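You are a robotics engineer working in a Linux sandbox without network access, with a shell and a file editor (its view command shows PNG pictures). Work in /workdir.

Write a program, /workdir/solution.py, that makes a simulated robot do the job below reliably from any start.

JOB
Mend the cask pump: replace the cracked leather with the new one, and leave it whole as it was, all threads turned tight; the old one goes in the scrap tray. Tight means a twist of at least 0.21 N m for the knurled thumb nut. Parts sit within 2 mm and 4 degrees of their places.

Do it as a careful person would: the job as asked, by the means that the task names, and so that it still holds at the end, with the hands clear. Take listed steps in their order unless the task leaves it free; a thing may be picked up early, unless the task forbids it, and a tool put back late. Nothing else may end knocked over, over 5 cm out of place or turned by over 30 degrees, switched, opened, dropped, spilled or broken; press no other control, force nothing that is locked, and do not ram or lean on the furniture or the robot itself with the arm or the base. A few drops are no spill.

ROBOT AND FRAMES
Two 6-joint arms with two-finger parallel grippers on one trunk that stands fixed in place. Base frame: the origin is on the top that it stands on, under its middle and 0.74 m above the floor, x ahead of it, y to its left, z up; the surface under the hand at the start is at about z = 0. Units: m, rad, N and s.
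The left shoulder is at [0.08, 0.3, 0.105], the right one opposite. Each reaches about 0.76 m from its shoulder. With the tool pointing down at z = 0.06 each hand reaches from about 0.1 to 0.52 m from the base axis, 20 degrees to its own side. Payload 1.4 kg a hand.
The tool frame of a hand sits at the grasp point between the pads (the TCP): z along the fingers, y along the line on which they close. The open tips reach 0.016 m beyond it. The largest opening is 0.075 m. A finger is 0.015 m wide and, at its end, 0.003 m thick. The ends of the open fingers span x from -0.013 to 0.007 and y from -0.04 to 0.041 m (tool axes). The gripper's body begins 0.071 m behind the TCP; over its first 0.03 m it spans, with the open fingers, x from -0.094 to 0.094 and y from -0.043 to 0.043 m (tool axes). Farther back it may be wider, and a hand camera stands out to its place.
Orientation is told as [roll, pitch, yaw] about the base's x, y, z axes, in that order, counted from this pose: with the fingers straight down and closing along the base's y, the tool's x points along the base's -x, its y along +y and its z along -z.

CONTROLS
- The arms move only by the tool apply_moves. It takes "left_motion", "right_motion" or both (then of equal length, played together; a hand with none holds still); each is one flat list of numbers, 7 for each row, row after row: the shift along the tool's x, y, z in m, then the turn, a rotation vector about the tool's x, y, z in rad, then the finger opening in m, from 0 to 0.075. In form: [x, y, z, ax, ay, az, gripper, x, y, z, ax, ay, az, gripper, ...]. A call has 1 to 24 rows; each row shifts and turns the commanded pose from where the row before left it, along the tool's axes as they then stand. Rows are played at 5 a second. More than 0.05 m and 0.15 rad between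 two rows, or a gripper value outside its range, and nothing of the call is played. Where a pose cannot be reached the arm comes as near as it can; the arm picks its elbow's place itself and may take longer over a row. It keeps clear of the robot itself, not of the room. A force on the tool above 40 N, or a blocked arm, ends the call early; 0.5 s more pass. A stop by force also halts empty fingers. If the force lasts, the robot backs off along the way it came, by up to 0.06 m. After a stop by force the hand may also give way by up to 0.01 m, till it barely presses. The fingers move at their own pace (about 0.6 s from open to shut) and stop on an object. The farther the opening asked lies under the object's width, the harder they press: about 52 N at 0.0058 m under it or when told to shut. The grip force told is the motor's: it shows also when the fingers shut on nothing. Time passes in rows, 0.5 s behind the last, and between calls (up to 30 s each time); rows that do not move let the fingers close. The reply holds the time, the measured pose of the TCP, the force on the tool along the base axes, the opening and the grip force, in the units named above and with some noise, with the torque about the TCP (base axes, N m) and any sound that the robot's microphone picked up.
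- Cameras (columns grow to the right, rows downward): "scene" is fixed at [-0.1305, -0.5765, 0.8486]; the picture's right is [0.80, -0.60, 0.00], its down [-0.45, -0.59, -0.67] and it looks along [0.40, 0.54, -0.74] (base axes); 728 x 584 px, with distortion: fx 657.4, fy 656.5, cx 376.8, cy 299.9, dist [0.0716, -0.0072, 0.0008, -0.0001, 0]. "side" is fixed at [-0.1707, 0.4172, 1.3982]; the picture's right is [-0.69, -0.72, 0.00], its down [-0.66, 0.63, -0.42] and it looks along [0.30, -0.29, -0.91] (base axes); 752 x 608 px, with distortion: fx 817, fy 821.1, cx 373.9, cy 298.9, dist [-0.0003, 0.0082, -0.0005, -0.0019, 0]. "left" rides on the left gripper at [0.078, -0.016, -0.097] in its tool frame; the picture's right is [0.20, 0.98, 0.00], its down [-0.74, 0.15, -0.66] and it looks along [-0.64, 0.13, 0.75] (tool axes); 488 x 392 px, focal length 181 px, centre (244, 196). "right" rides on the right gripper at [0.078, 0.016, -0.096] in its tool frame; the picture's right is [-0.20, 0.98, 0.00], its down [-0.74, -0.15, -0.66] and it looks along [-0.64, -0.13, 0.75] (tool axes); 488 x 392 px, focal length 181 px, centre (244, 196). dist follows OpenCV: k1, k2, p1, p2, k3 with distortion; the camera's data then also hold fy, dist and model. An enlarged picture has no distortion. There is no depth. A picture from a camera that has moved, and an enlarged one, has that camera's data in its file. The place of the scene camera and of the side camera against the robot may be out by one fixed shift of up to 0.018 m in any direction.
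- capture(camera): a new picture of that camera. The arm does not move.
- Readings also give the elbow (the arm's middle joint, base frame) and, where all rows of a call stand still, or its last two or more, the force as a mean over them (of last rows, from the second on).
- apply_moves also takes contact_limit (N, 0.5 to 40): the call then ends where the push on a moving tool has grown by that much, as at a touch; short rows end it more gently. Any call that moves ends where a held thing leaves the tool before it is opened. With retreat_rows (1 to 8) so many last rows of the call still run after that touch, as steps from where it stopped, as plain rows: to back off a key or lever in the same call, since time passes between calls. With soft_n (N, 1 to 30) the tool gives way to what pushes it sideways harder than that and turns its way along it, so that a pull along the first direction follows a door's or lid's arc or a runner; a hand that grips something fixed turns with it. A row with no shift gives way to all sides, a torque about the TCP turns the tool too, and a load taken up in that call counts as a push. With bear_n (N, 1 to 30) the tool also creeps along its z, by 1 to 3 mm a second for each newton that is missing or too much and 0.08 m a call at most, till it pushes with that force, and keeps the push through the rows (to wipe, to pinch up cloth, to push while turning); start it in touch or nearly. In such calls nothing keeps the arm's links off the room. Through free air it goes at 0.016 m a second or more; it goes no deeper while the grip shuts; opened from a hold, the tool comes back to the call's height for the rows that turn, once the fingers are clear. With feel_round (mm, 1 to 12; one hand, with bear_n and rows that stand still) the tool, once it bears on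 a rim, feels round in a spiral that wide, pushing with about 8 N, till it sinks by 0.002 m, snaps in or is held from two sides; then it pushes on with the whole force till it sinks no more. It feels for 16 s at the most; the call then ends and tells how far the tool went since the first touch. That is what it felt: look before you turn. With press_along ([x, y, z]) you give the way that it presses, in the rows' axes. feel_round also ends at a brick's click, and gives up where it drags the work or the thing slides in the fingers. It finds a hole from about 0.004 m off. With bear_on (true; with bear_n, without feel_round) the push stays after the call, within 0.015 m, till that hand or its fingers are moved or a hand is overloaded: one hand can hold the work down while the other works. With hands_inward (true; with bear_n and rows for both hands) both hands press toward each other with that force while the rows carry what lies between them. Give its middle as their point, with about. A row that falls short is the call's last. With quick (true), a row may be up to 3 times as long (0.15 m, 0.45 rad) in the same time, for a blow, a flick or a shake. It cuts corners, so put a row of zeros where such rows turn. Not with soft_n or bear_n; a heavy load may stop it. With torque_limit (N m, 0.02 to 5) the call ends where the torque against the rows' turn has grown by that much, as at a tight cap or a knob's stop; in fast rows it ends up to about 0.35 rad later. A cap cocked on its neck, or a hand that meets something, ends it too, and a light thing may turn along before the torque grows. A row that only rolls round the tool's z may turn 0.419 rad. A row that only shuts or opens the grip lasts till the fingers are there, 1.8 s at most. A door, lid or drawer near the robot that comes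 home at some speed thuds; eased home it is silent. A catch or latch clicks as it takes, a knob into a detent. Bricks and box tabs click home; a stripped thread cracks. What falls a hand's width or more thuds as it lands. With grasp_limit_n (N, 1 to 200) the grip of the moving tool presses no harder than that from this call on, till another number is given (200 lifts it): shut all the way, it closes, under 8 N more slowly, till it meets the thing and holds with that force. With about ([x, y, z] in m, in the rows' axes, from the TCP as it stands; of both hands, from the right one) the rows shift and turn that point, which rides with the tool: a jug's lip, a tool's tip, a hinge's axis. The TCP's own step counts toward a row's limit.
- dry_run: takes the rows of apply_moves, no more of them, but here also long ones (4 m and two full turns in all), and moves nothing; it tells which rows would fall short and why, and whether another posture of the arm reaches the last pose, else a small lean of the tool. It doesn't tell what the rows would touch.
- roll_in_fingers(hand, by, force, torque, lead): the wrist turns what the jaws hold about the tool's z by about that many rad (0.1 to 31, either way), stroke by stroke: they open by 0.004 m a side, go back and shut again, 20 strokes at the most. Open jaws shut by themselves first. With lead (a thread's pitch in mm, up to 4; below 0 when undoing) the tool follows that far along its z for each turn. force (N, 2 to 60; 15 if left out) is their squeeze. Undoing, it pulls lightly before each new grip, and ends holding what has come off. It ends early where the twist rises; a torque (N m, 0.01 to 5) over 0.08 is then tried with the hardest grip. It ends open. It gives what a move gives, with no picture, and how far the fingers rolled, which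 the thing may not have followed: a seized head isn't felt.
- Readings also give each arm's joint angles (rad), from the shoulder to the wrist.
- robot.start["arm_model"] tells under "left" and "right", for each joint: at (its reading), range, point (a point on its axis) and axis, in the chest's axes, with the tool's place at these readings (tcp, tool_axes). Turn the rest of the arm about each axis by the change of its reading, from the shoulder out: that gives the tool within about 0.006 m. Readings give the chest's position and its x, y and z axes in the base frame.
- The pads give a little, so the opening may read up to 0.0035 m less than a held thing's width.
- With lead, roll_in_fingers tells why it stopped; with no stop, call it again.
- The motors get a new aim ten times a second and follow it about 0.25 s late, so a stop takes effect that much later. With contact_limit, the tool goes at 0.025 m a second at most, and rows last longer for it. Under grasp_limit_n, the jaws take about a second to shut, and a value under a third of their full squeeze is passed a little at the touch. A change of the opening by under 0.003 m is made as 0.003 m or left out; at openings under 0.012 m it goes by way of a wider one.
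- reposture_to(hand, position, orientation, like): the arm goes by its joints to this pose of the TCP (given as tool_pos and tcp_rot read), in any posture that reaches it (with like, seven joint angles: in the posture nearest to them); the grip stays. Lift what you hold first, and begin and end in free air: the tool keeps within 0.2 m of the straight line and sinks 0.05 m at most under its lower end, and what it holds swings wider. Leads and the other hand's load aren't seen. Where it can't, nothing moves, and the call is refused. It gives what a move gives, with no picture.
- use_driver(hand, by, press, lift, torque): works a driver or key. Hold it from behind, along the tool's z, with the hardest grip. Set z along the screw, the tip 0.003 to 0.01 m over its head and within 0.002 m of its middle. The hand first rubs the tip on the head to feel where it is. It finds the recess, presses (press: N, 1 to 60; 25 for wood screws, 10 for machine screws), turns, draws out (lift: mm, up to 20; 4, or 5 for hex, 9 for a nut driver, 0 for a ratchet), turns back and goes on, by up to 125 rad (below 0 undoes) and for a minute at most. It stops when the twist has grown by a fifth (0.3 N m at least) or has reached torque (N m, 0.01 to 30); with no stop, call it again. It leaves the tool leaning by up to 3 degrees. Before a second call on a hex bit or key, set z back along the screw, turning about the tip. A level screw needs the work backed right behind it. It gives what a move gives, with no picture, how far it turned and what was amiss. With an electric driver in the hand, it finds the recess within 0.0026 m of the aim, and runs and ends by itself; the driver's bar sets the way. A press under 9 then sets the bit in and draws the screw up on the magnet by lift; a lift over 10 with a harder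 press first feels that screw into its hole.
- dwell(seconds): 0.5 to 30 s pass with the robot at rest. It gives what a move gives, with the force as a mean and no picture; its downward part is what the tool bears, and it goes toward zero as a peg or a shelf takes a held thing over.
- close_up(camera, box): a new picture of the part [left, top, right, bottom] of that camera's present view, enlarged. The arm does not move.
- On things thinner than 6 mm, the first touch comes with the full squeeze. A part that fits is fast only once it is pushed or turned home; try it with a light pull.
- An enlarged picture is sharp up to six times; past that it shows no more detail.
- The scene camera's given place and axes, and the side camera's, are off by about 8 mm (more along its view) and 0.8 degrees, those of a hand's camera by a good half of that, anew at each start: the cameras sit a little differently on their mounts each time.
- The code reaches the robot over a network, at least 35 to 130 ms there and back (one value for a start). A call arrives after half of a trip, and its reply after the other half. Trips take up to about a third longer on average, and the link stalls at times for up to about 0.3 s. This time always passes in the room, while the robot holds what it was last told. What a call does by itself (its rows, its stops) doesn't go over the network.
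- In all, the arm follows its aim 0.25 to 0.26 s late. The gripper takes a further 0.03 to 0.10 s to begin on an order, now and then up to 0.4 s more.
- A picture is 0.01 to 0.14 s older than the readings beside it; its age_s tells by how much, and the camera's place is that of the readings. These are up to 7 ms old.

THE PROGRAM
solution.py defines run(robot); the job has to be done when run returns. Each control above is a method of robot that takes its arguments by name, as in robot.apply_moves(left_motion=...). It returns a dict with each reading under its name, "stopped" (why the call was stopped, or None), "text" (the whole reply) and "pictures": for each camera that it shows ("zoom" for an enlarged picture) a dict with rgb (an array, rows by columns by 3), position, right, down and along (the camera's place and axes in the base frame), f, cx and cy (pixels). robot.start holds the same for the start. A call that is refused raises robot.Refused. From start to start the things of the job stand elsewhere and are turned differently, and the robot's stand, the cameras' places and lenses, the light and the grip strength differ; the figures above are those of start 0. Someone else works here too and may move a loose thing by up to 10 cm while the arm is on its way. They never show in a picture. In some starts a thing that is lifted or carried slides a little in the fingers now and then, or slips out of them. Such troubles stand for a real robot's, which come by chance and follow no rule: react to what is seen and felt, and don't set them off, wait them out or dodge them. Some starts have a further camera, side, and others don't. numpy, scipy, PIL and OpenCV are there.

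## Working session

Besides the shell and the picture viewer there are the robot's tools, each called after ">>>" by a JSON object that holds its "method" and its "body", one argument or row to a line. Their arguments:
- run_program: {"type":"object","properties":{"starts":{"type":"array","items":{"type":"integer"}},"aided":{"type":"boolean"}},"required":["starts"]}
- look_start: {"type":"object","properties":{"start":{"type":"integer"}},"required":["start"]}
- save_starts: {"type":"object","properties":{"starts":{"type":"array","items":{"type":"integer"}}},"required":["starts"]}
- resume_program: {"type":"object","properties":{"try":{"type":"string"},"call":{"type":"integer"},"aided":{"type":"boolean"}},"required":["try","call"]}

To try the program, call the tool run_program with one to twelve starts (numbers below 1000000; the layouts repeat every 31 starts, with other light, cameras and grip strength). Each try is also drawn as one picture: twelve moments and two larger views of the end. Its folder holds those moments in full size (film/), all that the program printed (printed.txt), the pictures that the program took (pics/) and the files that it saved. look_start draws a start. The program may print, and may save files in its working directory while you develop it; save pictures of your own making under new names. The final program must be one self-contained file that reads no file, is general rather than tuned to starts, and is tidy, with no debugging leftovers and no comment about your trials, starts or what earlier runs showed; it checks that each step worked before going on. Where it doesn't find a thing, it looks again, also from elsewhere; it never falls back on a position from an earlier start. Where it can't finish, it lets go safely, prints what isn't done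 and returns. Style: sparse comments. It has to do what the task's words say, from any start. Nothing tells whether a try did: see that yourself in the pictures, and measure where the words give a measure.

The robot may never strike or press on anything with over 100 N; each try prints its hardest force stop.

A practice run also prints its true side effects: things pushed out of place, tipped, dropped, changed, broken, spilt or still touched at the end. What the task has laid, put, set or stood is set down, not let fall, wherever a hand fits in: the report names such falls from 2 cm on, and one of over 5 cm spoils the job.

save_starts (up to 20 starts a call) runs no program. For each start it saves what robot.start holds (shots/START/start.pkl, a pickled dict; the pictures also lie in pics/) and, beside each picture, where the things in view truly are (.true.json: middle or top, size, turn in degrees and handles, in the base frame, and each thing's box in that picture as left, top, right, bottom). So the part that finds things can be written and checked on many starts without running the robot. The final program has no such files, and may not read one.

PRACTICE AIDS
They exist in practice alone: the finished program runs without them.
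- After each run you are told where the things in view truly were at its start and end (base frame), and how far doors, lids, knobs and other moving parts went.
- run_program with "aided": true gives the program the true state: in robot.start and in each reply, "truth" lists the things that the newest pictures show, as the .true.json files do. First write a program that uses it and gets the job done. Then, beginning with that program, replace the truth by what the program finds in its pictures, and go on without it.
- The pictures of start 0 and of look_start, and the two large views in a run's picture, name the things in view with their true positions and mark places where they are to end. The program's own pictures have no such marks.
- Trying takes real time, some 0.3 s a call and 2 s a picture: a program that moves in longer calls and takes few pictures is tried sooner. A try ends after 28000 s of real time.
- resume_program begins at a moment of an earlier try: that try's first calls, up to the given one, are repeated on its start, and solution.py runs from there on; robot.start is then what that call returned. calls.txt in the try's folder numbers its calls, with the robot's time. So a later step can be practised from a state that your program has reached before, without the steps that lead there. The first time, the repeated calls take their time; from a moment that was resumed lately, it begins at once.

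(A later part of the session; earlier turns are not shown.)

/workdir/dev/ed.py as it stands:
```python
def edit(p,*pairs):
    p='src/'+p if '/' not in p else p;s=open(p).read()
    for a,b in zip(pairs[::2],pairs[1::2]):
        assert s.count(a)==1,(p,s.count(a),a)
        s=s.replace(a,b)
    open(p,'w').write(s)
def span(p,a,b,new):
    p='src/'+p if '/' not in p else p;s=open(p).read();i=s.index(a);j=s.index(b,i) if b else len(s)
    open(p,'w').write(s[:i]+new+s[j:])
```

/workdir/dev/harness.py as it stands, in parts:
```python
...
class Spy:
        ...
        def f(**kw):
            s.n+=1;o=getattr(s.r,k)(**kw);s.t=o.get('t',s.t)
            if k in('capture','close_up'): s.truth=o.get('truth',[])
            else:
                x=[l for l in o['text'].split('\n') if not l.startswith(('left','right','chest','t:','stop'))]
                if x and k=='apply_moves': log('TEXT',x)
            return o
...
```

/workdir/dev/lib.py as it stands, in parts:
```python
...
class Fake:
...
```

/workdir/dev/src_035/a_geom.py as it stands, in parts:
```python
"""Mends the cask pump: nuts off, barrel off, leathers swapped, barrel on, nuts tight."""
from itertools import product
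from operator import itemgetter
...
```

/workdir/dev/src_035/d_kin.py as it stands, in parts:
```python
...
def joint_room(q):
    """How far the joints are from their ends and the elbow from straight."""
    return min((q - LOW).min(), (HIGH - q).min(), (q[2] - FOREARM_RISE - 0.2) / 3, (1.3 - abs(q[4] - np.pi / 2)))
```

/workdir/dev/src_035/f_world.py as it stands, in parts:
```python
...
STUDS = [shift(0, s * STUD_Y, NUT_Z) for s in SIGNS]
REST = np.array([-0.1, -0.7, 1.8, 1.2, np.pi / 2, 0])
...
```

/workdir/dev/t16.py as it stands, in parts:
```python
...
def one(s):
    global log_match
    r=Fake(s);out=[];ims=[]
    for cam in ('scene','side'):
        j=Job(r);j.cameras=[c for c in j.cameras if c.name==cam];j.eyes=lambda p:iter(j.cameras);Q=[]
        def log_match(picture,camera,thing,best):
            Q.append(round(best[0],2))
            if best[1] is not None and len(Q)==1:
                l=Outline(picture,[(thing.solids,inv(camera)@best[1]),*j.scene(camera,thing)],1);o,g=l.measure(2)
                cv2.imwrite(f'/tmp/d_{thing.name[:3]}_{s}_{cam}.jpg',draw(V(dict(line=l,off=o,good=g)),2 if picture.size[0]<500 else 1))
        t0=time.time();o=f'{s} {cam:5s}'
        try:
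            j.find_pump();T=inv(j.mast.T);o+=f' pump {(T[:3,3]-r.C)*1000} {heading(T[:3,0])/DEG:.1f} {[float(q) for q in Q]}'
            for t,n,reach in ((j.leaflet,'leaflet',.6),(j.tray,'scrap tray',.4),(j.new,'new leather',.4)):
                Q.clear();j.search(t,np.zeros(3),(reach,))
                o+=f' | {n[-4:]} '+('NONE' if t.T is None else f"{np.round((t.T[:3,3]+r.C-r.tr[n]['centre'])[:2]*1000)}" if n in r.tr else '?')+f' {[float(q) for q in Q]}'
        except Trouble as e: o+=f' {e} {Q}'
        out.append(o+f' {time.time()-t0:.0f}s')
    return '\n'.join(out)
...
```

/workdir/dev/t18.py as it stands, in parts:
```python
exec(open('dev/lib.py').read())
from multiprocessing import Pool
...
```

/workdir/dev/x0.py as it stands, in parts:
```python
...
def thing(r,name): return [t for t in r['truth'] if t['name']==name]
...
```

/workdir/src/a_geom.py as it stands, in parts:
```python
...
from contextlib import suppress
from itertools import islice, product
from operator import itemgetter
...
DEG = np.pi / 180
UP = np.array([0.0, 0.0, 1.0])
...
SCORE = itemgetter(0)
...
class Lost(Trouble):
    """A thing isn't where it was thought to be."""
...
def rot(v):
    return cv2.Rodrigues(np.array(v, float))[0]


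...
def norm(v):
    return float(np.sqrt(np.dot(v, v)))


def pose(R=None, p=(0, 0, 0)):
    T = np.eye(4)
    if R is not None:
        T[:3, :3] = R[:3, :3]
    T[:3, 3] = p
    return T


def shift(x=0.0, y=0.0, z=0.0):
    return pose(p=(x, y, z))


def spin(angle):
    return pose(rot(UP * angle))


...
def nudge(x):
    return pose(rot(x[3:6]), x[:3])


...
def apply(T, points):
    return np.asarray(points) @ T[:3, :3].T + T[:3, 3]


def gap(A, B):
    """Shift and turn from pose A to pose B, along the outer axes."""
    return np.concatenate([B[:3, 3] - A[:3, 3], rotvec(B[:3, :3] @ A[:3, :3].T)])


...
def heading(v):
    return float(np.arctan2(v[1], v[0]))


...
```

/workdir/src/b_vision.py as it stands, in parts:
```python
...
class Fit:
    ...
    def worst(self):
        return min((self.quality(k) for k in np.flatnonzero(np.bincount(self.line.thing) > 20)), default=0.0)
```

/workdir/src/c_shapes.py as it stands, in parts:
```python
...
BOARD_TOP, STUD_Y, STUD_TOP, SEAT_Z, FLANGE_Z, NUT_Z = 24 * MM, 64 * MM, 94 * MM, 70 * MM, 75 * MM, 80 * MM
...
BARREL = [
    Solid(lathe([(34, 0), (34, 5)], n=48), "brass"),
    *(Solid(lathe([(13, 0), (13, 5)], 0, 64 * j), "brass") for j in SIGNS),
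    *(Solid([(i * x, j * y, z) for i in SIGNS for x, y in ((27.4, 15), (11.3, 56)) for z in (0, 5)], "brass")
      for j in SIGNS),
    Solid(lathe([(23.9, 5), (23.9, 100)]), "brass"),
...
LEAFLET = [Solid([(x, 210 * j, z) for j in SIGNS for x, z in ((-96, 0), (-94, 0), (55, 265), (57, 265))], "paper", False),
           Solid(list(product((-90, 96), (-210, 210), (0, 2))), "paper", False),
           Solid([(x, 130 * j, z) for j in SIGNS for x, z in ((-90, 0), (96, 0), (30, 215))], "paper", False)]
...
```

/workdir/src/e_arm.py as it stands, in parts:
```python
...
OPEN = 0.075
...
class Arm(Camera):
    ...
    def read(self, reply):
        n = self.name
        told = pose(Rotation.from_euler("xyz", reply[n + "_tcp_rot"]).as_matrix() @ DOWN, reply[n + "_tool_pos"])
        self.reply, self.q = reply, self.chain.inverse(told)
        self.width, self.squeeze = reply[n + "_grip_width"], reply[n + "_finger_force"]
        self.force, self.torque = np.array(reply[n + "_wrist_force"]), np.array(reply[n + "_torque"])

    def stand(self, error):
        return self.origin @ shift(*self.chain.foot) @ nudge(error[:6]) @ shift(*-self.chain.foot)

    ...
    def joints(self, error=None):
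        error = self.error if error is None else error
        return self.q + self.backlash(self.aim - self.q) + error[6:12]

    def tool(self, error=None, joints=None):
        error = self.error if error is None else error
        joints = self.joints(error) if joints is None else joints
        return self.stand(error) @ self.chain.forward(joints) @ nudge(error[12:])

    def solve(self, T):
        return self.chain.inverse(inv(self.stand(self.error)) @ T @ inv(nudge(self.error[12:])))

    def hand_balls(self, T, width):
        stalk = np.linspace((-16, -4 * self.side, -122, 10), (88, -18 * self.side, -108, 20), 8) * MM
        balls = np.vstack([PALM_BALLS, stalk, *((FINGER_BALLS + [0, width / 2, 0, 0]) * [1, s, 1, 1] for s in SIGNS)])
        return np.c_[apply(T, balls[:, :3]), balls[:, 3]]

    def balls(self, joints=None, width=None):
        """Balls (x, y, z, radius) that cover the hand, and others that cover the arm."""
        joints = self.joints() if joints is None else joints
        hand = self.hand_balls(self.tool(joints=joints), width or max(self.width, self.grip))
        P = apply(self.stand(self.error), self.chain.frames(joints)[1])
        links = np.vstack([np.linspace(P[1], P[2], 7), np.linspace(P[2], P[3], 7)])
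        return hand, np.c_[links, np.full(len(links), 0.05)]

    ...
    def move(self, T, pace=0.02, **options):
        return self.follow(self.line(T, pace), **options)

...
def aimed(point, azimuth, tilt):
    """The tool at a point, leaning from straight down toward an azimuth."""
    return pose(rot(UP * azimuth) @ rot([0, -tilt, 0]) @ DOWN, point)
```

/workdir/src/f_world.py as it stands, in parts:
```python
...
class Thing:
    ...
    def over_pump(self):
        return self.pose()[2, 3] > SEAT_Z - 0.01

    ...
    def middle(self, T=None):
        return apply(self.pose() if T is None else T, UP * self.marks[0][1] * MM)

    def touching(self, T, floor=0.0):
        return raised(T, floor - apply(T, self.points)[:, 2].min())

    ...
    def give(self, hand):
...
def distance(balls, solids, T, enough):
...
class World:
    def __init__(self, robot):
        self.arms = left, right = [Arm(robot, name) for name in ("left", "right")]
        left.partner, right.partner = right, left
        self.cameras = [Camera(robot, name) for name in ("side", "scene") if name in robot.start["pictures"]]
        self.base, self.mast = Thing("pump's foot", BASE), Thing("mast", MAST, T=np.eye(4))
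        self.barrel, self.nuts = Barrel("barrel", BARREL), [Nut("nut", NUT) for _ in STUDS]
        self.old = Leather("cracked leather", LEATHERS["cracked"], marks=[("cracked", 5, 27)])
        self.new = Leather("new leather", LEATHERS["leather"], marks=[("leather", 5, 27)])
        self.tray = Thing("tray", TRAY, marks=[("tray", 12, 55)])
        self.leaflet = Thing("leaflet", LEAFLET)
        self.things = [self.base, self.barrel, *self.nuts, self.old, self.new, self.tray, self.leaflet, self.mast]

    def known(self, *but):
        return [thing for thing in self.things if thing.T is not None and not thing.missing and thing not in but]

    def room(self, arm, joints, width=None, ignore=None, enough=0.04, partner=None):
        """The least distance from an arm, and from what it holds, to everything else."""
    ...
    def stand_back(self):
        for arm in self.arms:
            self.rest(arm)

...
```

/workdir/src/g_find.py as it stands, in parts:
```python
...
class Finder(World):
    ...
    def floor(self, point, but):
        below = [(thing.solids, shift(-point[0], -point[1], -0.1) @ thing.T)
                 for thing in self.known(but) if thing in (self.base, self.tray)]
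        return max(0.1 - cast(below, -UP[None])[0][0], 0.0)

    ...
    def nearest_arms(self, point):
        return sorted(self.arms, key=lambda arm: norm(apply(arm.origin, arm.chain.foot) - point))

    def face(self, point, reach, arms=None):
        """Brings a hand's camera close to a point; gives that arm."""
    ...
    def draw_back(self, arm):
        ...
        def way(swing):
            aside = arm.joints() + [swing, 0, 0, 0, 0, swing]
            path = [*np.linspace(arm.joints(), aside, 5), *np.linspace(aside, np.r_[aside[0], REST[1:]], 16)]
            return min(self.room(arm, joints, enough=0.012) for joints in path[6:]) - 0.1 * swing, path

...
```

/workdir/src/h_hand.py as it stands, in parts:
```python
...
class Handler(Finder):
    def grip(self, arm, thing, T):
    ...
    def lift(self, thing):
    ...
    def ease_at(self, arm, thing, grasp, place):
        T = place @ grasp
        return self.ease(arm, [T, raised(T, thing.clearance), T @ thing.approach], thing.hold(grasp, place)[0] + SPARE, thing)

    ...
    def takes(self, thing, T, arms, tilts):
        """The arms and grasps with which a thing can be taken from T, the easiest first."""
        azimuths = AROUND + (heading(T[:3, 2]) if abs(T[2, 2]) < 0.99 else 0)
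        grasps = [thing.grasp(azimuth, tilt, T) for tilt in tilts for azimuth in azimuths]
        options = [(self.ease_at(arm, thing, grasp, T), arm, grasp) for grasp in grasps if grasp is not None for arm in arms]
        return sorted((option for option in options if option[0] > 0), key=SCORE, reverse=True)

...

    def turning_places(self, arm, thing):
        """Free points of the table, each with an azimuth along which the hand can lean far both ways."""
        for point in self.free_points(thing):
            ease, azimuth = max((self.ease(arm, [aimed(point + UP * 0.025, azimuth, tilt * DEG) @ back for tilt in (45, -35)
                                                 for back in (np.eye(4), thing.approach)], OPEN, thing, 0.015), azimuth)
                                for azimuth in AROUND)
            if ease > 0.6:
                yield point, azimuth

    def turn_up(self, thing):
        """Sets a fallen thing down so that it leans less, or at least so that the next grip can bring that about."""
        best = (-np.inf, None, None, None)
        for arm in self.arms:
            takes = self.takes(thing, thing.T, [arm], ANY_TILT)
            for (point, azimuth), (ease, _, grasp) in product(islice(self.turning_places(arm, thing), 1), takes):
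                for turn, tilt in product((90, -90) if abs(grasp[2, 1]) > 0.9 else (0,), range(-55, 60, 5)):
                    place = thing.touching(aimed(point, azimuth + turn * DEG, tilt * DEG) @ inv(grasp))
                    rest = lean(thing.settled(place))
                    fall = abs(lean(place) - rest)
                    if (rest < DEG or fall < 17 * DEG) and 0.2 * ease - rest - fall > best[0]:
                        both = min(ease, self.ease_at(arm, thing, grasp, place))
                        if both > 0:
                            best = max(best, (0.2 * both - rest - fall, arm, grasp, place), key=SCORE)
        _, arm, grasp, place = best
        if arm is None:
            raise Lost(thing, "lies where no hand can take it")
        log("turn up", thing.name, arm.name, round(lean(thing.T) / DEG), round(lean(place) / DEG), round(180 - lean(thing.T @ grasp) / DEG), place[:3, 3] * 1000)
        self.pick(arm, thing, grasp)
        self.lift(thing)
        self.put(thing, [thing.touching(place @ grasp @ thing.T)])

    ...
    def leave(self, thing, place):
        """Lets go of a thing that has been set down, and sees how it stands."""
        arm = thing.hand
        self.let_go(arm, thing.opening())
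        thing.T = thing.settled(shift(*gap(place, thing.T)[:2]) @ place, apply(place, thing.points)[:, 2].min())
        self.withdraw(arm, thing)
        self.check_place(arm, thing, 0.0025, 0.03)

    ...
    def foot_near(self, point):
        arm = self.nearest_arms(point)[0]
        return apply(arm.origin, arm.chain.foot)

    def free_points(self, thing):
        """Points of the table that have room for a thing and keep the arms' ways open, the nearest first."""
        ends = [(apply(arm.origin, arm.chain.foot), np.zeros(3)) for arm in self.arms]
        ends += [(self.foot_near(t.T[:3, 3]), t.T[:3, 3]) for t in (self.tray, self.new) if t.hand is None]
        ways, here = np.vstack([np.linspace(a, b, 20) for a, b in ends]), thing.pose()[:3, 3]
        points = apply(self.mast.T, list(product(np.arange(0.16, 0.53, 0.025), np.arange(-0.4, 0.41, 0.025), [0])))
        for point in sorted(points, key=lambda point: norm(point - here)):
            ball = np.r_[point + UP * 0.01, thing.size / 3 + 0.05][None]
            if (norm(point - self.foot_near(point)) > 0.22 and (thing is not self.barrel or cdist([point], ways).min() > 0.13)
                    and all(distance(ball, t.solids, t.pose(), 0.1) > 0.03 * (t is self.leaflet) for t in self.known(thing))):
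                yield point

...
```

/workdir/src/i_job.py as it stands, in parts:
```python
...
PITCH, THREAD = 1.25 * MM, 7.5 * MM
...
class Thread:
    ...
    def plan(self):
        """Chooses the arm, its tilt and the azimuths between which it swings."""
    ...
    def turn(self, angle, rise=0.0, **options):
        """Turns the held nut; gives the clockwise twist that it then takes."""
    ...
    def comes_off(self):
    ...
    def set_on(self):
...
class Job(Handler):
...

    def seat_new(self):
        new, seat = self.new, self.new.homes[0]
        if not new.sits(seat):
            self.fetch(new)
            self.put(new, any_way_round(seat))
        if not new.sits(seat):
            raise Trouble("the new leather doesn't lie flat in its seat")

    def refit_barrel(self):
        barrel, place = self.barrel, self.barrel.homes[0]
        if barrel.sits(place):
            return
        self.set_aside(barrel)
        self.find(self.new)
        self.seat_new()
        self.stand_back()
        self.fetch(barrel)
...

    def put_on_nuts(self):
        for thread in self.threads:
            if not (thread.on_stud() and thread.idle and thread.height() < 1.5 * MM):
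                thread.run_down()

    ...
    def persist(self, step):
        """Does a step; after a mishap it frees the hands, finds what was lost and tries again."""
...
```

```bash
cd /workdir; sed -i 's/\[swing, 0, 0, 0, 0, swing\]/[swing, 0, 0, 0, 0, 0]/' src/g_find.py; cat > /tmp/t.py <<'E'
exec(open('dev/lib.py').read())
for s in (25,12):
  r=Fake(s);t=r.tr['leaflet'];j=Job(r);L=shift(*t['centre'][:2])@spin((t['yaw']+90)*DEG);a=j.arms[0];B=shift(*r.C[:2],FLANGE_Z)
  for sw in (0,.08,.16,.24):
    aside=a.joints()+[sw,0,0,0,0,0];P=[*np.linspace(a.joints(), aside, 5), *np.linspace(aside, np.r_[aside[0], REST[1:]], 16)]
    print(s,sw,[round(distance(np.vstack(a.balls(q)),LEAFLET,L,.2)*1000) for q in P[::2]],[round(distance(np.vstack(a.balls(q)),BARREL,B,.2)*1000) for q in P[::2]])
E
python /tmp/t.py
cat > dev/t20.py <<'E'
# kinematic dry run of the whole job on true layouts; args: mode seed layouts...
exec(open('dev/lib.py').read())
import traceback
from multiprocessing import Pool
cv2.setNumThreads(1)
MODE,SEED=sys.argv[1],int(sys.argv[2])
def one(s):
    global log,log_trouble,print
    r=Fake(s);r.Refused=KeyError;j=Job(r);O=shift(*-r.C);out=[];rng=np.random.default_rng(s+100*SEED);t0=time.time();worst=[(1,'')]
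    def log(*a):
        if a[0] in('take','turn up','strokes'): out.append(' '.join(str(x) for x in a if not isinstance(x,np.ndarray)).replace(' leather','').replace('left','L').replace('right','R').replace('take ',''))
    def log_trouble(e): out.append(f'!!{e} {traceback.extract_tb(e.__traceback__)[-1].name}')
    for a in j.arms+j.cameras: a.origin=O
    def at(n,d=90): t=r.tr[n];return O@shift(*t['centre'][:2])@spin((t['yaw']+d)*DEG)
    j.mast.T=O;j.base.T=np.eye(4);j.barrel.T=j.barrel.homes[0];j.leaflet.T=at('leaflet')@nudge(rng.normal(size=6)*[.01,.01,0,0,0,.04]-[.008,0,0,0,0,0]);j.tray.T=at('scrap tray');j.new.T=at('new leather')
    for n,T in zip(j.nuts,STUDS): n.T=T
    for a in j.arms:
        a.error[6:12]=rng.normal(size=6)*[.005,.005,.005,.04,.04,.04];a.q=a.aim=REST-a.error[6:12]
        def follow(path,rest=1,a=a,**k):
            names=[f.name for f in traceback.extract_stack()]
            if 'travel' not in names:
                near=min(j.known(j.base,j.tray),key=lambda t:norm(gap(t.pose(),a.tool())[:3])-.6*t.size*(t is j.barrel))
                for q in path: worst[0]=min(worst[0],(round(j.room(a,q,ignore=a.held or near)*1000,1),'/'.join(names[-4:-1])+' '+(a.held or near).name))
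            elif a.held and MODE=='drop' and a.held is VICTIM and not DONE:
                DONE.append(1);t=a.held;a.q=a.aim=path[len(path)//2]-a.error[6:12];t.give(None)
                while True:
                    ang=rng.choice([90,180] if t in j.nuts else [91] if t is j.barrel else [180]);T=t.touching(shift(*(t.T[:2,3]+rng.normal(size=2)*.06))@spin(rng.uniform(0,7))@pose(rot([0,ang*DEG,0])))
                    if clear(t,T): break
                t.T=T;out.append(f'DROP {ang} {T[:2,3]*1000}');a.width=0;raise Lost(t,'slipped')
            a.q=a.aim=path[-1]-a.error[6:12];return True
        def set_grip(w,a=a,**k): a.grip=w;a.width=w+.012*('grip' in [f.name for f in traceback.extract_stack()][-2])
        a.follow,a.set_grip,a.bear=follow,set_grip,lambda l:None
        a.settle=lambda T,*x,a=a,**k:a.move(T)*0
    def clear(t,T):
        P=np.c_[apply(T,t.points),np.zeros(len(t.points))]
        return all(distance(P,o.solids,o.pose(),.1)>.002 for o in j.known(t)) and j.floor(T[:3,3],t)==0 and norm(T[:3,3]-j.foot_near(T[:3,3]))>.12
    DONE=[];VICTIM=j.nuts[rng.integers(2)] if len(sys.argv)<4 or sys.argv[3].isdigit() else getattr(j,sys.argv[3])
    j.look=lambda *a,**k:True
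    def find(t):
        if not t.over_pump(): j.stand_back()
        if not j.face(t.middle(),.17+t.size): out.append('noface')
    j.find=find
    for th in j.threads:
        def unscrew(th=th): th.grip(th.low);th.turn(th.high-th.low);th.grip(th.low);th.heights=[THREAD]*9;th.turn(th.high-th.low);th.comes_off();j.lift(th.nut)
        def run_down(th=th): th.plan();th.set_on();th.turn(th.low-th.high);th.heights=[0]*9;th.grip(th.high);th.idle=[0];th.leave()
        def tighten(th=th): th.grip(th.high);th.leave();return True
        th.unscrew,th.run_down,th.tighten=unscrew,run_down,tighten
    print=lambda *a:None
    try:
        for step in (j.take_off_nuts,j.take_off_barrel,j.scrap_old,j.seat_new,j.refit_barrel,j.put_on_nuts,j.tighten_nuts,j.stand_back):
            if MODE=='move':
                for t in {'seat_new':[j.new],'refit_barrel':[j.barrel],'put_on_nuts':j.nuts}.get(step.__name__,[]):
                    for _ in range(99):
                        T=shift(*rot(UP*rng.uniform(0,7))[0]*rng.uniform(.04,.1))@t.T@spin(rng.normal()*.4)
                        if clear(t,T): t.T=T;break
            j.persist(step)
        res='ok'
    except Trouble as e: res='FAIL'
    del print
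    return f'{s} {res} {time.time()-t0:.0f}s {worst[0][0]} {worst[0][1]} | '+'; '.join(dict.fromkeys(out))
with Pool() as p:
    for o in p.imap(one,[int(a) for a in sys.argv[3:] if a.isdigit()] or range(31)): print(o,flush=True)
E
export OMP_NUM_THREADS=1 OPENBLAS_NUM_THREADS=1; timeout 550 python dev/t20.py plain 0 | cut -c1-300
```

```text
25 0 [-14, -14, -14, -14, -16, -4, 21, 48, 70, 96, 121] [83, 83, 83, 88, 90, 104, 87, 98, 100, 100, 118]
25 0.08 [-14, -3, 12, 0, 4, -5, 19, 46, 72, 97, 121] [83, 73, 64, 70, 71, 73, 70, 82, 84, 85, 102]
25 0.16 [-14, 12, 23, 21, 17, 12, 24, 45, 71, 96, 119] [83, 64, 45, 52, 71, 60, 52, 60, 70, 81, 90]
25 0.24 [-14, 16, 48, 46, 41, 39, 36, 50, 71, 95, 119] [83, 54, 27, 38, 54, 46, 38, 41, 55, 69, 74]
12 0 [44, 44, 44, 47, 33, 37, 41, 69, 84, 110, 136] [27, 27, 27, 33, 44, 35, 35, 44, 52, 56, 63]
12 0.08 [44, 62, 73, 67, 64, 66, 68, 70, 95, 106, 132] [27, 18, 9, 15, 27, 24, 18, 24, 37, 41, 53]
12 0.16 [44, 73, 96, 95, 95, 95, 95, 95, 103, 117, 129] [27, 9, -10, 0, 20, 17, 7, 6, 22, 39, 50]
12 0.24 [44, 83, 128, 128, 126, 124, 122, 118, 117, 126, 133] [27, -1, -25, -12, 13, 12, 2, -3, 14, 31, 47]
0 ok 10s 1  | strokes L 45 -115 -45 13.4; strokes R 45 40 110 10.4; barrel R 1.0 30 55; cracked R 0.87 0 30; new L 1.0 -84 40; barrel R 1.0 25 55; nut L 1.0 -137 45; nut R 1.0 42 45
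1 ok 9s 1  | strokes L 45 -90 -40 7.0; strokes R 45 40 115 10.5; barrel L 1.0 -30 45; cracked L 0.89 -60 40; new L 0.98 89 30; barrel L 1.0 -27 45; nut L 0.91 -125 45; nut R 0.78 5 45
2 ok 10s -2.6 leave/withdraw/move nut | strokes L 45 -95 -40 8.4; strokes R 45 40 115 11.5; barrel R 0.97 60 65; cracked L 0.68 -60 40; new L 1.0 152 30; barrel R 0.97 54 65; nut L 0.98 -40 45; nut R 0.92 38 45
3 ok 10s 1  | strokes L 41 -95 -50 6.8; strokes R 45 40 130 13.8; barrel L 1.0 -60 55; cracked L 0.96 -90 40; new L 1.0 -163 30; barrel L 1.0 -61 55; nut L 1.0 -134 41; nut R 1.0 -33 45
4 ok 9s 1  | strokes L 45 -100 -45 10.3; strokes R 45 45 120 13.1; barrel L 1.0 -60 55; cracked R 0.98 60 40; new L 0.99 99 30; barrel L 0.97 -62 45; nut L 1.0 -136 45; nut R 0.91 99 45
5 ok 10s 1  | strokes L 45 -100 -40 9.1; strokes R 45 40 115 11.1; barrel L 0.97 -30 45; cracked L 0.68 -60 40; new L 1.0 163 30; barrel L 0.97 -27 45; nut L 1.0 -142 45; nut R 0.92 38 45
6 ok 10s 1  | strokes L 45 -100 -40 8.9; strokes R 45 40 125 13.0; barrel L 0.98 -45 55; cracked L 0.79 -90 40; new L 1.0 114 30; barrel L 1.0 -45 65; nut L 1.0 -112 45; nut R 1.0 34 45
7 ok 9s 1  | strokes L 45 -95 -40 8.4; strokes R 45 40 115 11.5; barrel L 1.0 -60 55; cracked L 0.69 -60 40; new L 0.94 170 30; barrel L 1.0 -52 55; nut L 1.0 -120 45; nut R 0.92 38 45
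8 ok 10s -0.4 take/lift/move nut | strokes L 45 -110 -45 12.3; strokes R 45 45 110 12.0; barrel L 0.97 -60 55; cracked R 1.0 15 40; new L 0.97 -62 40; barrel L 0.93 -60 55; nut L 1.0 -134 45; nut R 1.0 47 45
9 ok 9s -0.5 take/pick/move barrel | strokes L 45 -95 -40 8.2; strokes R 45 40 115 11.5; barrel L 1.0 -60 55; cracked L 0.69 -60 40; new L 1.0 -89 30; barrel L 0.96 -48 45; nut L 1.0 -120 45; nut R 0.92 38 45
10 ok 14s -5.8 unscrew/grip/move barrel | strokes L 45 -95 -45 9.7; strokes R 45 45 110 12.5; barrel R 1.0 30 65; cracked R 0.98 60 40; new L 0.98 100 30; barrel R 0.96 39 55; nut L 1.0 -115 45; nut R 1.0 39 45
11 ok 9s 1  | strokes L 45 -90 -40 7.7; strokes R 45 40 115 11.5; barrel L 1.0 -60 55; cracked L 0.68 -60 40; new L 0.84 92 30; barrel R 0.97 51 65; nut L 0.99 -115 45; nut R 0.92 38 45
12 ok 11s 1  | strokes L 41 -90 -50 5.6; strokes R 45 40 135 14.5; barrel L 1.0 -60 55; cracked L 0.96 -90 40; new L 1.0 -99 30; barrel L 1.0 -50 55; nut L 0.9 -96 41; nut R 1.0 -33 45
13 ok 13s 1  | strokes L 45 -100 -45 10.5; strokes R 45 45 110 12.4; barrel R 1.0 30 65; cracked R 0.98 60 40; new L 1.0 138 30; barrel R 0.95 39 55; nut L 1.0 -120 45; nut R 1.0 39 45
14 ok 14s 1  | strokes L 45 -85 -40 6.9; strokes R 45 40 115 10.4; barrel R 0.82 60 65; cracked L 0.89 -60 40; new L 1.0 157 30; barrel R 0.82 62 65; nut L 0.91 -15 45; nut R 0.78 5 45
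15 ok 14s 1  | strokes L 45 -105 -45 11.1; strokes R 45 45 115 12.7; barrel R 1.0 30 65; cracked R 0.98 60 40; new L 0.98 -113 30; barrel R 0.96 39 55; nut L 1.0 -125 45; nut R 1.0 39 45
16 ok 10s 1  | strokes L 45 -85 -40 6.9; strokes R 45 40 115 10.4; barrel L 1.0 -15 45; cracked L 0.9 -60 40; new L 0.89 17 20; barrel L 1.0 -12 45; nut L 0.94 -174 45; nut R 0.77 5 45
17 ok 9s 1  | strokes L 45 -95 -40 8.4; strokes R 45 40 115 11.5; barrel L 1.0 -60 55; cracked L 0.69 -60 40; new L 0.97 -66 30; barrel L 1.0 -63 55; nut L 1.0 -120 45; nut R 0.92 38 45
18 ok 9s -0.5 take/pick/move barrel | strokes L 45 -95 -45 9.2; strokes R 45 40 115 11.5; barrel L 1.0 -60 55; cracked L 0.68 -60 40; new L 0.97 -111 30; barrel L 0.95 -48 45; nut L 0.99 -120 45; nut R 0.92 38 45
19 ok 9s 1  | strokes L 45 -115 -45 12.7; strokes R 45 45 100 10.6; barrel R 1.0 15 55; cracked R 1.0 30 30; new R 0.98 162 30; barrel R 1.0 9 55; nut L 1.0 -140 45; nut R 1.0 53 45
20 ok 10s 1  | strokes L 45 -110 -45 12.1; strokes R 45 45 105 11.6; barrel L 0.99 -60 55; cracked R 1.0 15 40; new R 0.97 -171 40; barrel L 1.0 -70 65; nut L 1.0 -146 45; nut R 0.96 114 45
21 ok 9s 1  | strokes L 45 -100 -40 8.5; strokes R 45 40 115 11.5; barrel L 1.0 -60 55; cracked L 0.69 -60 40; new L 0.99 13 30; barrel L 0.97 -24 45; nut L 1.0 -125 45; nut R 0.92 38 45
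22 ok 10s 1  | strokes L 45 -110 -45 12.5; strokes R 45 45 100 10.0; barrel R 1.0 15 55; cracked R 0.98 30 30; new R 0.59 16 40; barrel R 1.0 9 55; nut L 0.96 -135 45; nut R 1.0 53 45
23 ok 9s 1  | strokes L 45 -115 -45 12.7; strokes R 45 45 100 10.1; barrel R 1.0 15 55; cracked R 1.0 15 30; new R 0.96 -87 30; barrel R 1.0 8 55; nut L 1.0 -140 45; nut R 1.0 20 45
24 ok 9s -21.9 take/pick/move new leather | strokes L 45 -105 -40 10.0; strokes R 45 45 115 12.7; barrel L 1.0 -60 55; cracked R 0.97 60 40; new L 0.69 4 20; barrel L 1.0 -56 55; nut L 1.0 -135 45; nut R 0.95 99 45
25 ok 11s 1  | strokes L 37 -110 -75 5.1; strokes R 45 45 135 15.9; barrel L 0.98 -75 55; cracked L 0.93 -105 40; new L 1.0 100 30; barrel L 1.0 -73 55; nut L 0.97 -115 37; nut R 1.0 30 45
26 ok 19s 1  | strokes L 45 -105 -45 11.1; strokes R 45 45 120 13.6; barrel R 0.99 45 55; cracked L 0.64 -15 40; new L 1.0 -100 30; barrel R 1.0 37 55; nut L 0.82 -101 45; nut R 1.0 35 45
27 ok 12s 1  | strokes L 45 -105 -40 10.0; strokes R 45 45 110 12.2; barrel L 1.0 -60 55; cracked R 0.98 60 40; new R 0.88 -113 40; barrel L 0.99 -6 55; nut L 0.98 -108 45; nut R 1.0 39 45
28 ok 10s 1  | strokes L 45 -85 -40 6.9; strokes R 45 40 115 10.4; barrel L 0.96 -30 45; cracked L 0.89 -60 40; new L 1.0 142 30; barrel L 1.0 -27 45; nut L 0.94 -114 45; nut R 0.77 5 45
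29 ok 10s 1  | strokes L 45 -115 -45 13.6; strokes R 45 40 110 10.3; barrel R 1.0 30 55; cracked R 0.86 0 30; new L 0.98 -3 40; barrel R 1.0 22 55; nut L 1.0 -147 45; nut R 1.0 42 45
30 ok 9s 1  | strokes L 45 -110 -40 10.7; strokes R 45 45 115 12.7; barrel L 1.0 -60 55; cracked R 0.98 60 40; new L 0.98 -22 30; nut L 1.0 -140 45; nut R 0.94 99 45
```

```bash
cd /workdir; export OMP_NUM_THREADS=1 OPENBLAS_NUM_THREADS=1; cat > /tmp/e.py <<'E'
exec(open('dev/ed.py').read())
edit('dev/t20.py',"""+' '+(a.held or near).name))""","""+' '+(a.held or near).name+' vs '+min(j.known(a.held or near),key=lambda t:distance(np.vstack(a.balls(q)),t.solids,t.pose(),.1)-.02*(t in(j.leaflet,j.mast))).name))""")
E
python /tmp/e.py; python dev/t20.py plain 0 24 10 2 | cut -c1-100
```

```text
24 ok 10s -21.9 take/pick/move new leather vs barrel | strokes L 45 -105 -40 10.0; strokes R 45 45 1
10 ok 14s -5.8 unscrew/grip/move barrel vs leaflet | strokes L 45 -95 -45 9.7; strokes R 45 45 110 1
2 ok 11s -2.6 leave/withdraw/move nut vs barrel | strokes L 45 -95 -40 8.4; strokes R 45 40 115 11.5
```

```bash
cd /workdir; export OMP_NUM_THREADS=1 OPENBLAS_NUM_THREADS=1; cat > /tmp/e.py <<'E'
exec(open('dev/ed.py').read())
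edit('dev/t20.py',"""            if 'travel' not in names:""","""            if not a.held: a.width=a.grip
            if 'travel' not in names:""","""in('take','turn up','strokes')""","""in(('take','strokes') if MODE=='plain' else ('take',) if MODE=='move' else ('turn up',))""")
edit('h_hand.py','''        options = [(self.ease_at(arm, thing, grasp, T), arm, grasp) for grasp in grasps if grasp is not None for arm in arms]
''','''        options = [(self.ease_at(arm, thing, grasp, T) * (1 - 0.1 * norm((arm.solve(T @ grasp) - REST)[4:])), arm, grasp)
                   for grasp in grasps if grasp is not None for arm in arms]
''')
E
python /tmp/e.py; timeout 570 python dev/t20.py drop 0 | cut -c1-260
```

```text
0 FAIL 28s 1  | DROP 90 [107.9 107.6]; !!the nut slipped follow; !!the nut lies where no hand can take it turn_up
1 FAIL 31s 1  | DROP 90 [ 126.2 -213.7]; !!the nut slipped follow; !!the nut lies where no hand can take it turn_up
2 FAIL 29s 1  | DROP 90 [-262.4  -26.8]; !!the nut slipped follow; !!the nut lies where no hand can take it turn_up
3 FAIL 34s 1  | DROP 90 [ 189.9 -101.9]; !!the nut slipped follow; !!the nut lies where no hand can take it turn_up
4 FAIL 34s 1  | DROP 90 [88.5 10.9]; !!the nut slipped follow; !!the nut lies where no hand can take it turn_up
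5 FAIL 29s 1  | DROP 180 [  35.9 -126.5]; !!the nut slipped follow; !!the nut lies where no hand can take it turn_up
6 FAIL 36s 1  | DROP 180 [ 144.7 -136.1]; !!the nut slipped follow; !!the nut lies where no hand can take it turn_up
7 FAIL 48s 1  | DROP 180 [ 81.5 -74.3]; !!the nut slipped follow; !!the nut lies where no hand can take it turn_up
8 FAIL 35s 1  | DROP 180 [-137.1   72.6]; !!the nut slipped follow; !!the nut lies where no hand can take it turn_up
9 FAIL 27s 1  | DROP 90 [ 159.4 -107.6]; !!the nut slipped follow; !!the nut lies where no hand can take it turn_up
10 FAIL 26s 1  | DROP 90 [-147.9  -77. ]; !!the nut slipped follow; !!the nut lies where no hand can take it turn_up
11 FAIL 35s 1  | DROP 180 [ 106.3 -136. ]; !!the nut slipped follow; !!the nut lies where no hand can take it turn_up
12 FAIL 43s 1  | DROP 90 [128.5 132. ]; !!the nut slipped follow; !!the nut lies where no hand can take it turn_up
13 FAIL 30s 1  | DROP 90 [-96.  142.9]; !!the nut slipped follow; !!the nut lies where no hand can take it turn_up
14 FAIL 37s 1  | DROP 180 [ 102.9 -112.5]; !!the nut slipped follow; !!the nut lies where no hand can take it turn_up
15 FAIL 33s 1  | DROP 90 [  98.  -174.6]; !!the nut slipped follow; !!the nut lies where no hand can take it turn_up
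16 FAIL 82s 1  | DROP 180 [81.5 57.9]; !!the nut slipped follow; !!the nut lies where no hand can take it turn_up
17 FAIL 31s 1  | DROP 180 [  70.1 -152.1]; !!the nut slipped follow; !!the nut lies where no hand can take it turn_up
18 ok 28s 0.5 turn_up/lift/move nut vs pump's foot | DROP 180 [ 88.9 -82.6]; !!the nut slipped follow; turn up nut L 180 100 35; turn up nut L 90 10 35
19 FAIL 28s 1  | DROP 180 [ 118.  -144.7]; !!the nut slipped follow; !!the nut lies where no hand can take it turn_up
20 FAIL 39s 1  | DROP 180 [-130.6 -136.6]; !!the nut slipped follow; !!the nut lies where no hand can take it turn_up
21 FAIL 42s 1  | DROP 180 [100.4 163.4]; !!the nut slipped follow; !!the nut lies where no hand can take it turn_up
22 FAIL 31s 1  | DROP 90 [ 77.5 -89.5]; !!the nut slipped follow; !!the nut lies where no hand can take it turn_up
23 FAIL 29s 1  | DROP 180 [-52.7 128.7]; !!the nut slipped follow; !!the nut lies where no hand can take it turn_up
24 FAIL 34s 1  | DROP 90 [ 119.2 -169.7]; !!the nut slipped follow; !!the nut lies where no hand can take it turn_up
25 FAIL 57s 1  | DROP 90 [149.7  55. ]; !!the nut slipped follow; !!the nut lies where no hand can take it turn_up
26 FAIL 31s 1  | DROP 90 [167.3 -75.8]; !!the nut slipped follow; !!the nut lies where no hand can take it turn_up
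27 FAIL 30s 1  | DROP 90 [ 137.6 -147.9]; !!the nut slipped follow; !!the nut lies where no hand can take it turn_up
28 FAIL 35s 1  | DROP 180 [ 137.8 -201.2]; !!the nut slipped follow; !!the nut lies where no hand can take it turn_up
29 FAIL 29s 1  | DROP 180 [125.6 116.8]; !!the nut slipped follow; !!the nut lies where no hand can take it turn_up
30 FAIL 43s 1  | DROP 180 [ 36.1 144. ]; !!the nut slipped follow; !!the nut lies where no hand can take it turn_up
```

```bash
cd /workdir; cat > /tmp/t.py <<'E'
exec(open('dev/lib.py').read())
r=Fake(0);j=Job(r);a=j.arms[0]
print('az   '+' '.join(f'{az:9d}' for az in range(-120,121,20)))
for rad in np.arange(.18,.56,.04):
    o=f'{rad:.2f}'
    for az in range(-120,121,20):
        p=a.chain.foot+[rad,0,.015]
        ok=[t for t in range(-60,61,5) if min(joint_room(a.solve(aimed(p,az*DEG,t*DEG)@b)) for b in (np.eye(4),shift(z=-.035)))>.15]
        o+=f' {min(ok):4d}..{max(ok):3d}' if ok else '         -'
    print(o)
for t in (-40,-35,-30,35,40,45,50):
    h=a.hand_balls(aimed([0,0,0],0,t*DEG)@shift(-0.0057*np.sign(t),0,-0.0125),.04);big=h[:,3]>.003
    print(t,round((h[big,2]-h[big,3]).min()*1000,1))
E
python /tmp/t.py
```

```text
az        -120      -100       -80       -60       -40       -20         0        20        40        60        80       100       120
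0.18  -60..  0  -60.. 15  -55.. 35  -40.. 45  -35.. 60  -30.. 40  -25.. 40  -30.. 40  -35.. 60  -40.. 45  -55.. 35  -60.. 15  -60..  0
0.22  -60..  0  -60.. 20  -50.. 40  -35.. 55  -30.. 60  -25.. 45  -20.. 45  -25.. 45  -30.. 60  -35.. 55  -50.. 40  -60.. 20  -60..  0
0.26  -60.. -5  -60.. 20  -45.. 40  -30.. 60  -25.. 60  -20.. 50  -20.. 50  -20.. 50  -25.. 60  -30.. 60  -45.. 40  -60.. 20  -60.. -5
0.30  -60..-10  -60.. 20  -45.. 45  -25.. 60  -20.. 60  -15.. 60  -15.. 55  -15.. 60  -20.. 60  -25.. 60  -45.. 45  -60.. 20  -60..-10
0.34  -60..-10  -60.. 25  -35.. 50  -20.. 60  -10.. 60  -10.. 60  -10.. 60  -10.. 60  -10.. 60  -20.. 60  -35.. 50  -60.. 25  -60..-10
0.38  -60..-15  -60.. 25  -30.. 55  -10.. 60   -5.. 60   -5.. 60   -5.. 60   -5.. 60   -5.. 60  -10.. 60  -30.. 55  -60.. 25  -60..-15
0.42  -60..-20  -60.. 25  -20.. 55   -5.. 60    0.. 60    0.. 60    0.. 60    0.. 60    0.. 60   -5.. 60  -20.. 55  -60.. 25  -60..-20
0.46  -60..-25  -55.. 10    0.. 55    5.. 60   10.. 60   10.. 60   10.. 60   10.. 60   10.. 60    5.. 60    0.. 55  -55.. 10  -60..-25
0.50  -50..-30         -         -   25.. 60   20.. 60   20.. 60   15.. 60   20.. 60   20.. 60   25.. 60         -         -  -50..-30
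0.54         -         -         -   40.. 60   30.. 60   25.. 60   25.. 60   25.. 60   30.. 60   40.. 60         -         -         -
-40 -3.3
-35 4.7
-30 7.7
35 19.2
40 17.9
45 7.0
50 -5.6
```

```bash
cd /workdir; export OMP_NUM_THREADS=1 OPENBLAS_NUM_THREADS=1; cat > /tmp/e.py <<'E'
exec(open('dev/ed.py').read())
span('h_hand.py','    def turning_places','    def turn_up','''    def turning_places(self, arm, thing):
        """A few free points of the table, each with an azimuth along which the hand can lean far both ways."""
        options = []
        for point, across in product(self.free_points(thing), (-80, -70, 70, 80)):
            if norm(point - arm.foot()) < 0.36:
                azimuth = heading(point - arm.foot()) + across * DEG
                poses = [aimed(point + UP * height, azimuth, tilt * DEG) for tilt in (45, -35) for height in (0.025, 0.05)]
                ease = self.ease(arm, poses + [T @ thing.approach for T in poses[::2]], OPEN, thing, 0.02)
                options.append((ease - 0.5 * norm(point - thing.middle()), point, azimuth))
        return [option[1:] for option in sorted(options, key=SCORE)[-3:]]

''')
edit('h_hand.py','product(islice(self.turning_places(arm, thing), 1), takes)','product(takes and self.turning_places(arm, thing), takes)',
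'''        arm = self.nearest_arms(point)[0]
        return apply(arm.origin, arm.chain.foot)
''','''        return self.nearest_arms(point)[0].foot()
''','[(apply(arm.origin, arm.chain.foot), np','[(arm.foot(), np')
edit('g_find.py','norm(apply(arm.origin, arm.chain.foot) - point)','norm(arm.foot() - point)')
edit('e_arm.py','''    def stand(self''','''    def foot(self):
        return apply(self.origin, self.chain.foot)

    def stand(self''')
edit('a_geom.py','import islice, product','import product')
edit('dev/t20.py',"    print=lambda *a:None","""    def print(m):
        if out[-1:] and 'no hand' in out[-1] and 'no hand' in m: raise Trouble""")
E
python /tmp/e.py; timeout 570 python dev/t20.py drop 0 | sed 's/!!the nut slipped follow;//; s/turn up nut//g' | cut -c1-200
```

```text
0 ok 14s 1  | DROP 90 [107.9 107.6];   L 90 90 30;  L 90 10 35
1 ok 20s -1.9 leave/withdraw/move nut vs barrel | DROP 90 [ 126.2 -213.7];   L 90 10 40
2 ok 23s 1  | DROP 90 [-262.4  -26.8];   L 90 90 30;  R 90 10 45
3 ok 16s 1  | DROP 90 [ 189.9 -101.9];   R 90 90 40;  R 90 10 35
4 FAIL 4s 1  | DROP 90 [88.5 10.9];  !!the nut lies where no hand can take it turn_up
5 ok 18s -1.3 put/lower/move nut vs tray | DROP 180 [  35.9 -126.5];   R 180 95 45;  R 90 5 45
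6 ok 16s -1.3 put/lower/move nut vs tray | DROP 180 [ 144.7 -136.1];   R 180 95 45;  R 90 5 45
7 ok 25s -0.3 put/lower/move nut vs tray | DROP 180 [ 81.5 -74.3];   R 180 180 15;  R 180 95 45;  R 90 10 35
8 ok 20s 1  | DROP 180 [-137.1   72.6];   L 180 95 45;  L 90 10 35
9 ok 16s -0.5 take/pick/move barrel vs leaflet | DROP 90 [ 159.4 -107.6];   R 90 90 45;  R 90 10 35
10 ok 22s -1.1 put/lower/move nut vs tray | DROP 90 [-147.9  -77. ];   R 90 10 40
11 ok 18s -1.3 put/lower/move nut vs mast | DROP 180 [ 106.3 -136. ];   R 180 95 45;  R 90 5 45
12 FAIL 33s 1  | DROP 90 [128.5 132. ];   L 90 90 30;  L 90 90 0; !!the nut doesn't come to stand on the table set_aside;  L 90 90 15;  L 90 90 16;  L 90 90 31;  L 90 86 14; !!the nut lies where no ha
13 ok 24s -1.3 put/lower/move nut vs tray | DROP 90 [-96.  142.9];   R 90 5 45
14 ok 22s -1.3 put/lower/move nut vs tray | DROP 180 [ 102.9 -112.5];   R 180 95 45;  R 90 5 45
15 ok 20s 1  | DROP 90 [  98.  -174.6];   R 90 90 30;  R 90 10 35
16 ok 22s -1.3 put/lower/move nut vs pump's foot | DROP 180 [81.5 57.9];   L 180 180 0;  L 180 95 45;  L 90 5 45
17 ok 19s -3.2 turn_up/pick/move nut vs tray | DROP 180 [  70.1 -152.1];   R 180 95 45;  R 90 5 45
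18 ok 24s -0.5 take/pick/move barrel vs leaflet | DROP 180 [ 88.9 -82.6];   R 180 95 45;  R 90 10 35
19 ok 14s -1.1 put/lower/move nut vs tray | DROP 180 [ 118.  -144.7];   R 180 95 45;  R 90 10 40
20 ok 25s 1  | DROP 180 [-130.6 -136.6];   L 180 95 45;  L 90 10 35
21 ok 18s -1.3 put/lower/move nut vs leaflet | DROP 180 [100.4 163.4];   L 180 95 45;  L 90 5 45
22 FAIL 3s 1  | DROP 90 [ 77.5 -89.5];  !!the nut lies where no hand can take it turn_up
23 ok 16s 1  | DROP 180 [-52.7 128.7];   L 180 95 45;  L 90 10 35
24 ok 12s -1.3 put/lower/move nut vs tray | DROP 90 [ 119.2 -169.7];   R 90 5 45
25 ok 18s 1  | DROP 90 [149.7  55. ];   R 90 10 45
26 ok 29s -0.3 take/pick/move nut vs barrel | DROP 90 [167.3 -75.8];   R 90 90 45;  R 90 10 35
27 ok 19s -1.3 put/lower/move nut vs tray | DROP 90 [ 137.6 -147.9];   R 90 90 40;  R 90 5 45
28 ok 17s -1.3 put/lower/move nut vs leaflet | DROP 180 [ 137.8 -201.2];   R 180 95 45;  R 90 5 45
29 ok 21s 1  | DROP 180 [125.6 116.8];   R 180 95 45;  R 90 10 35
30 ok 18s 1  | DROP 180 [ 36.1 144. ];   L 180 95 45;  L 90 10 35
```

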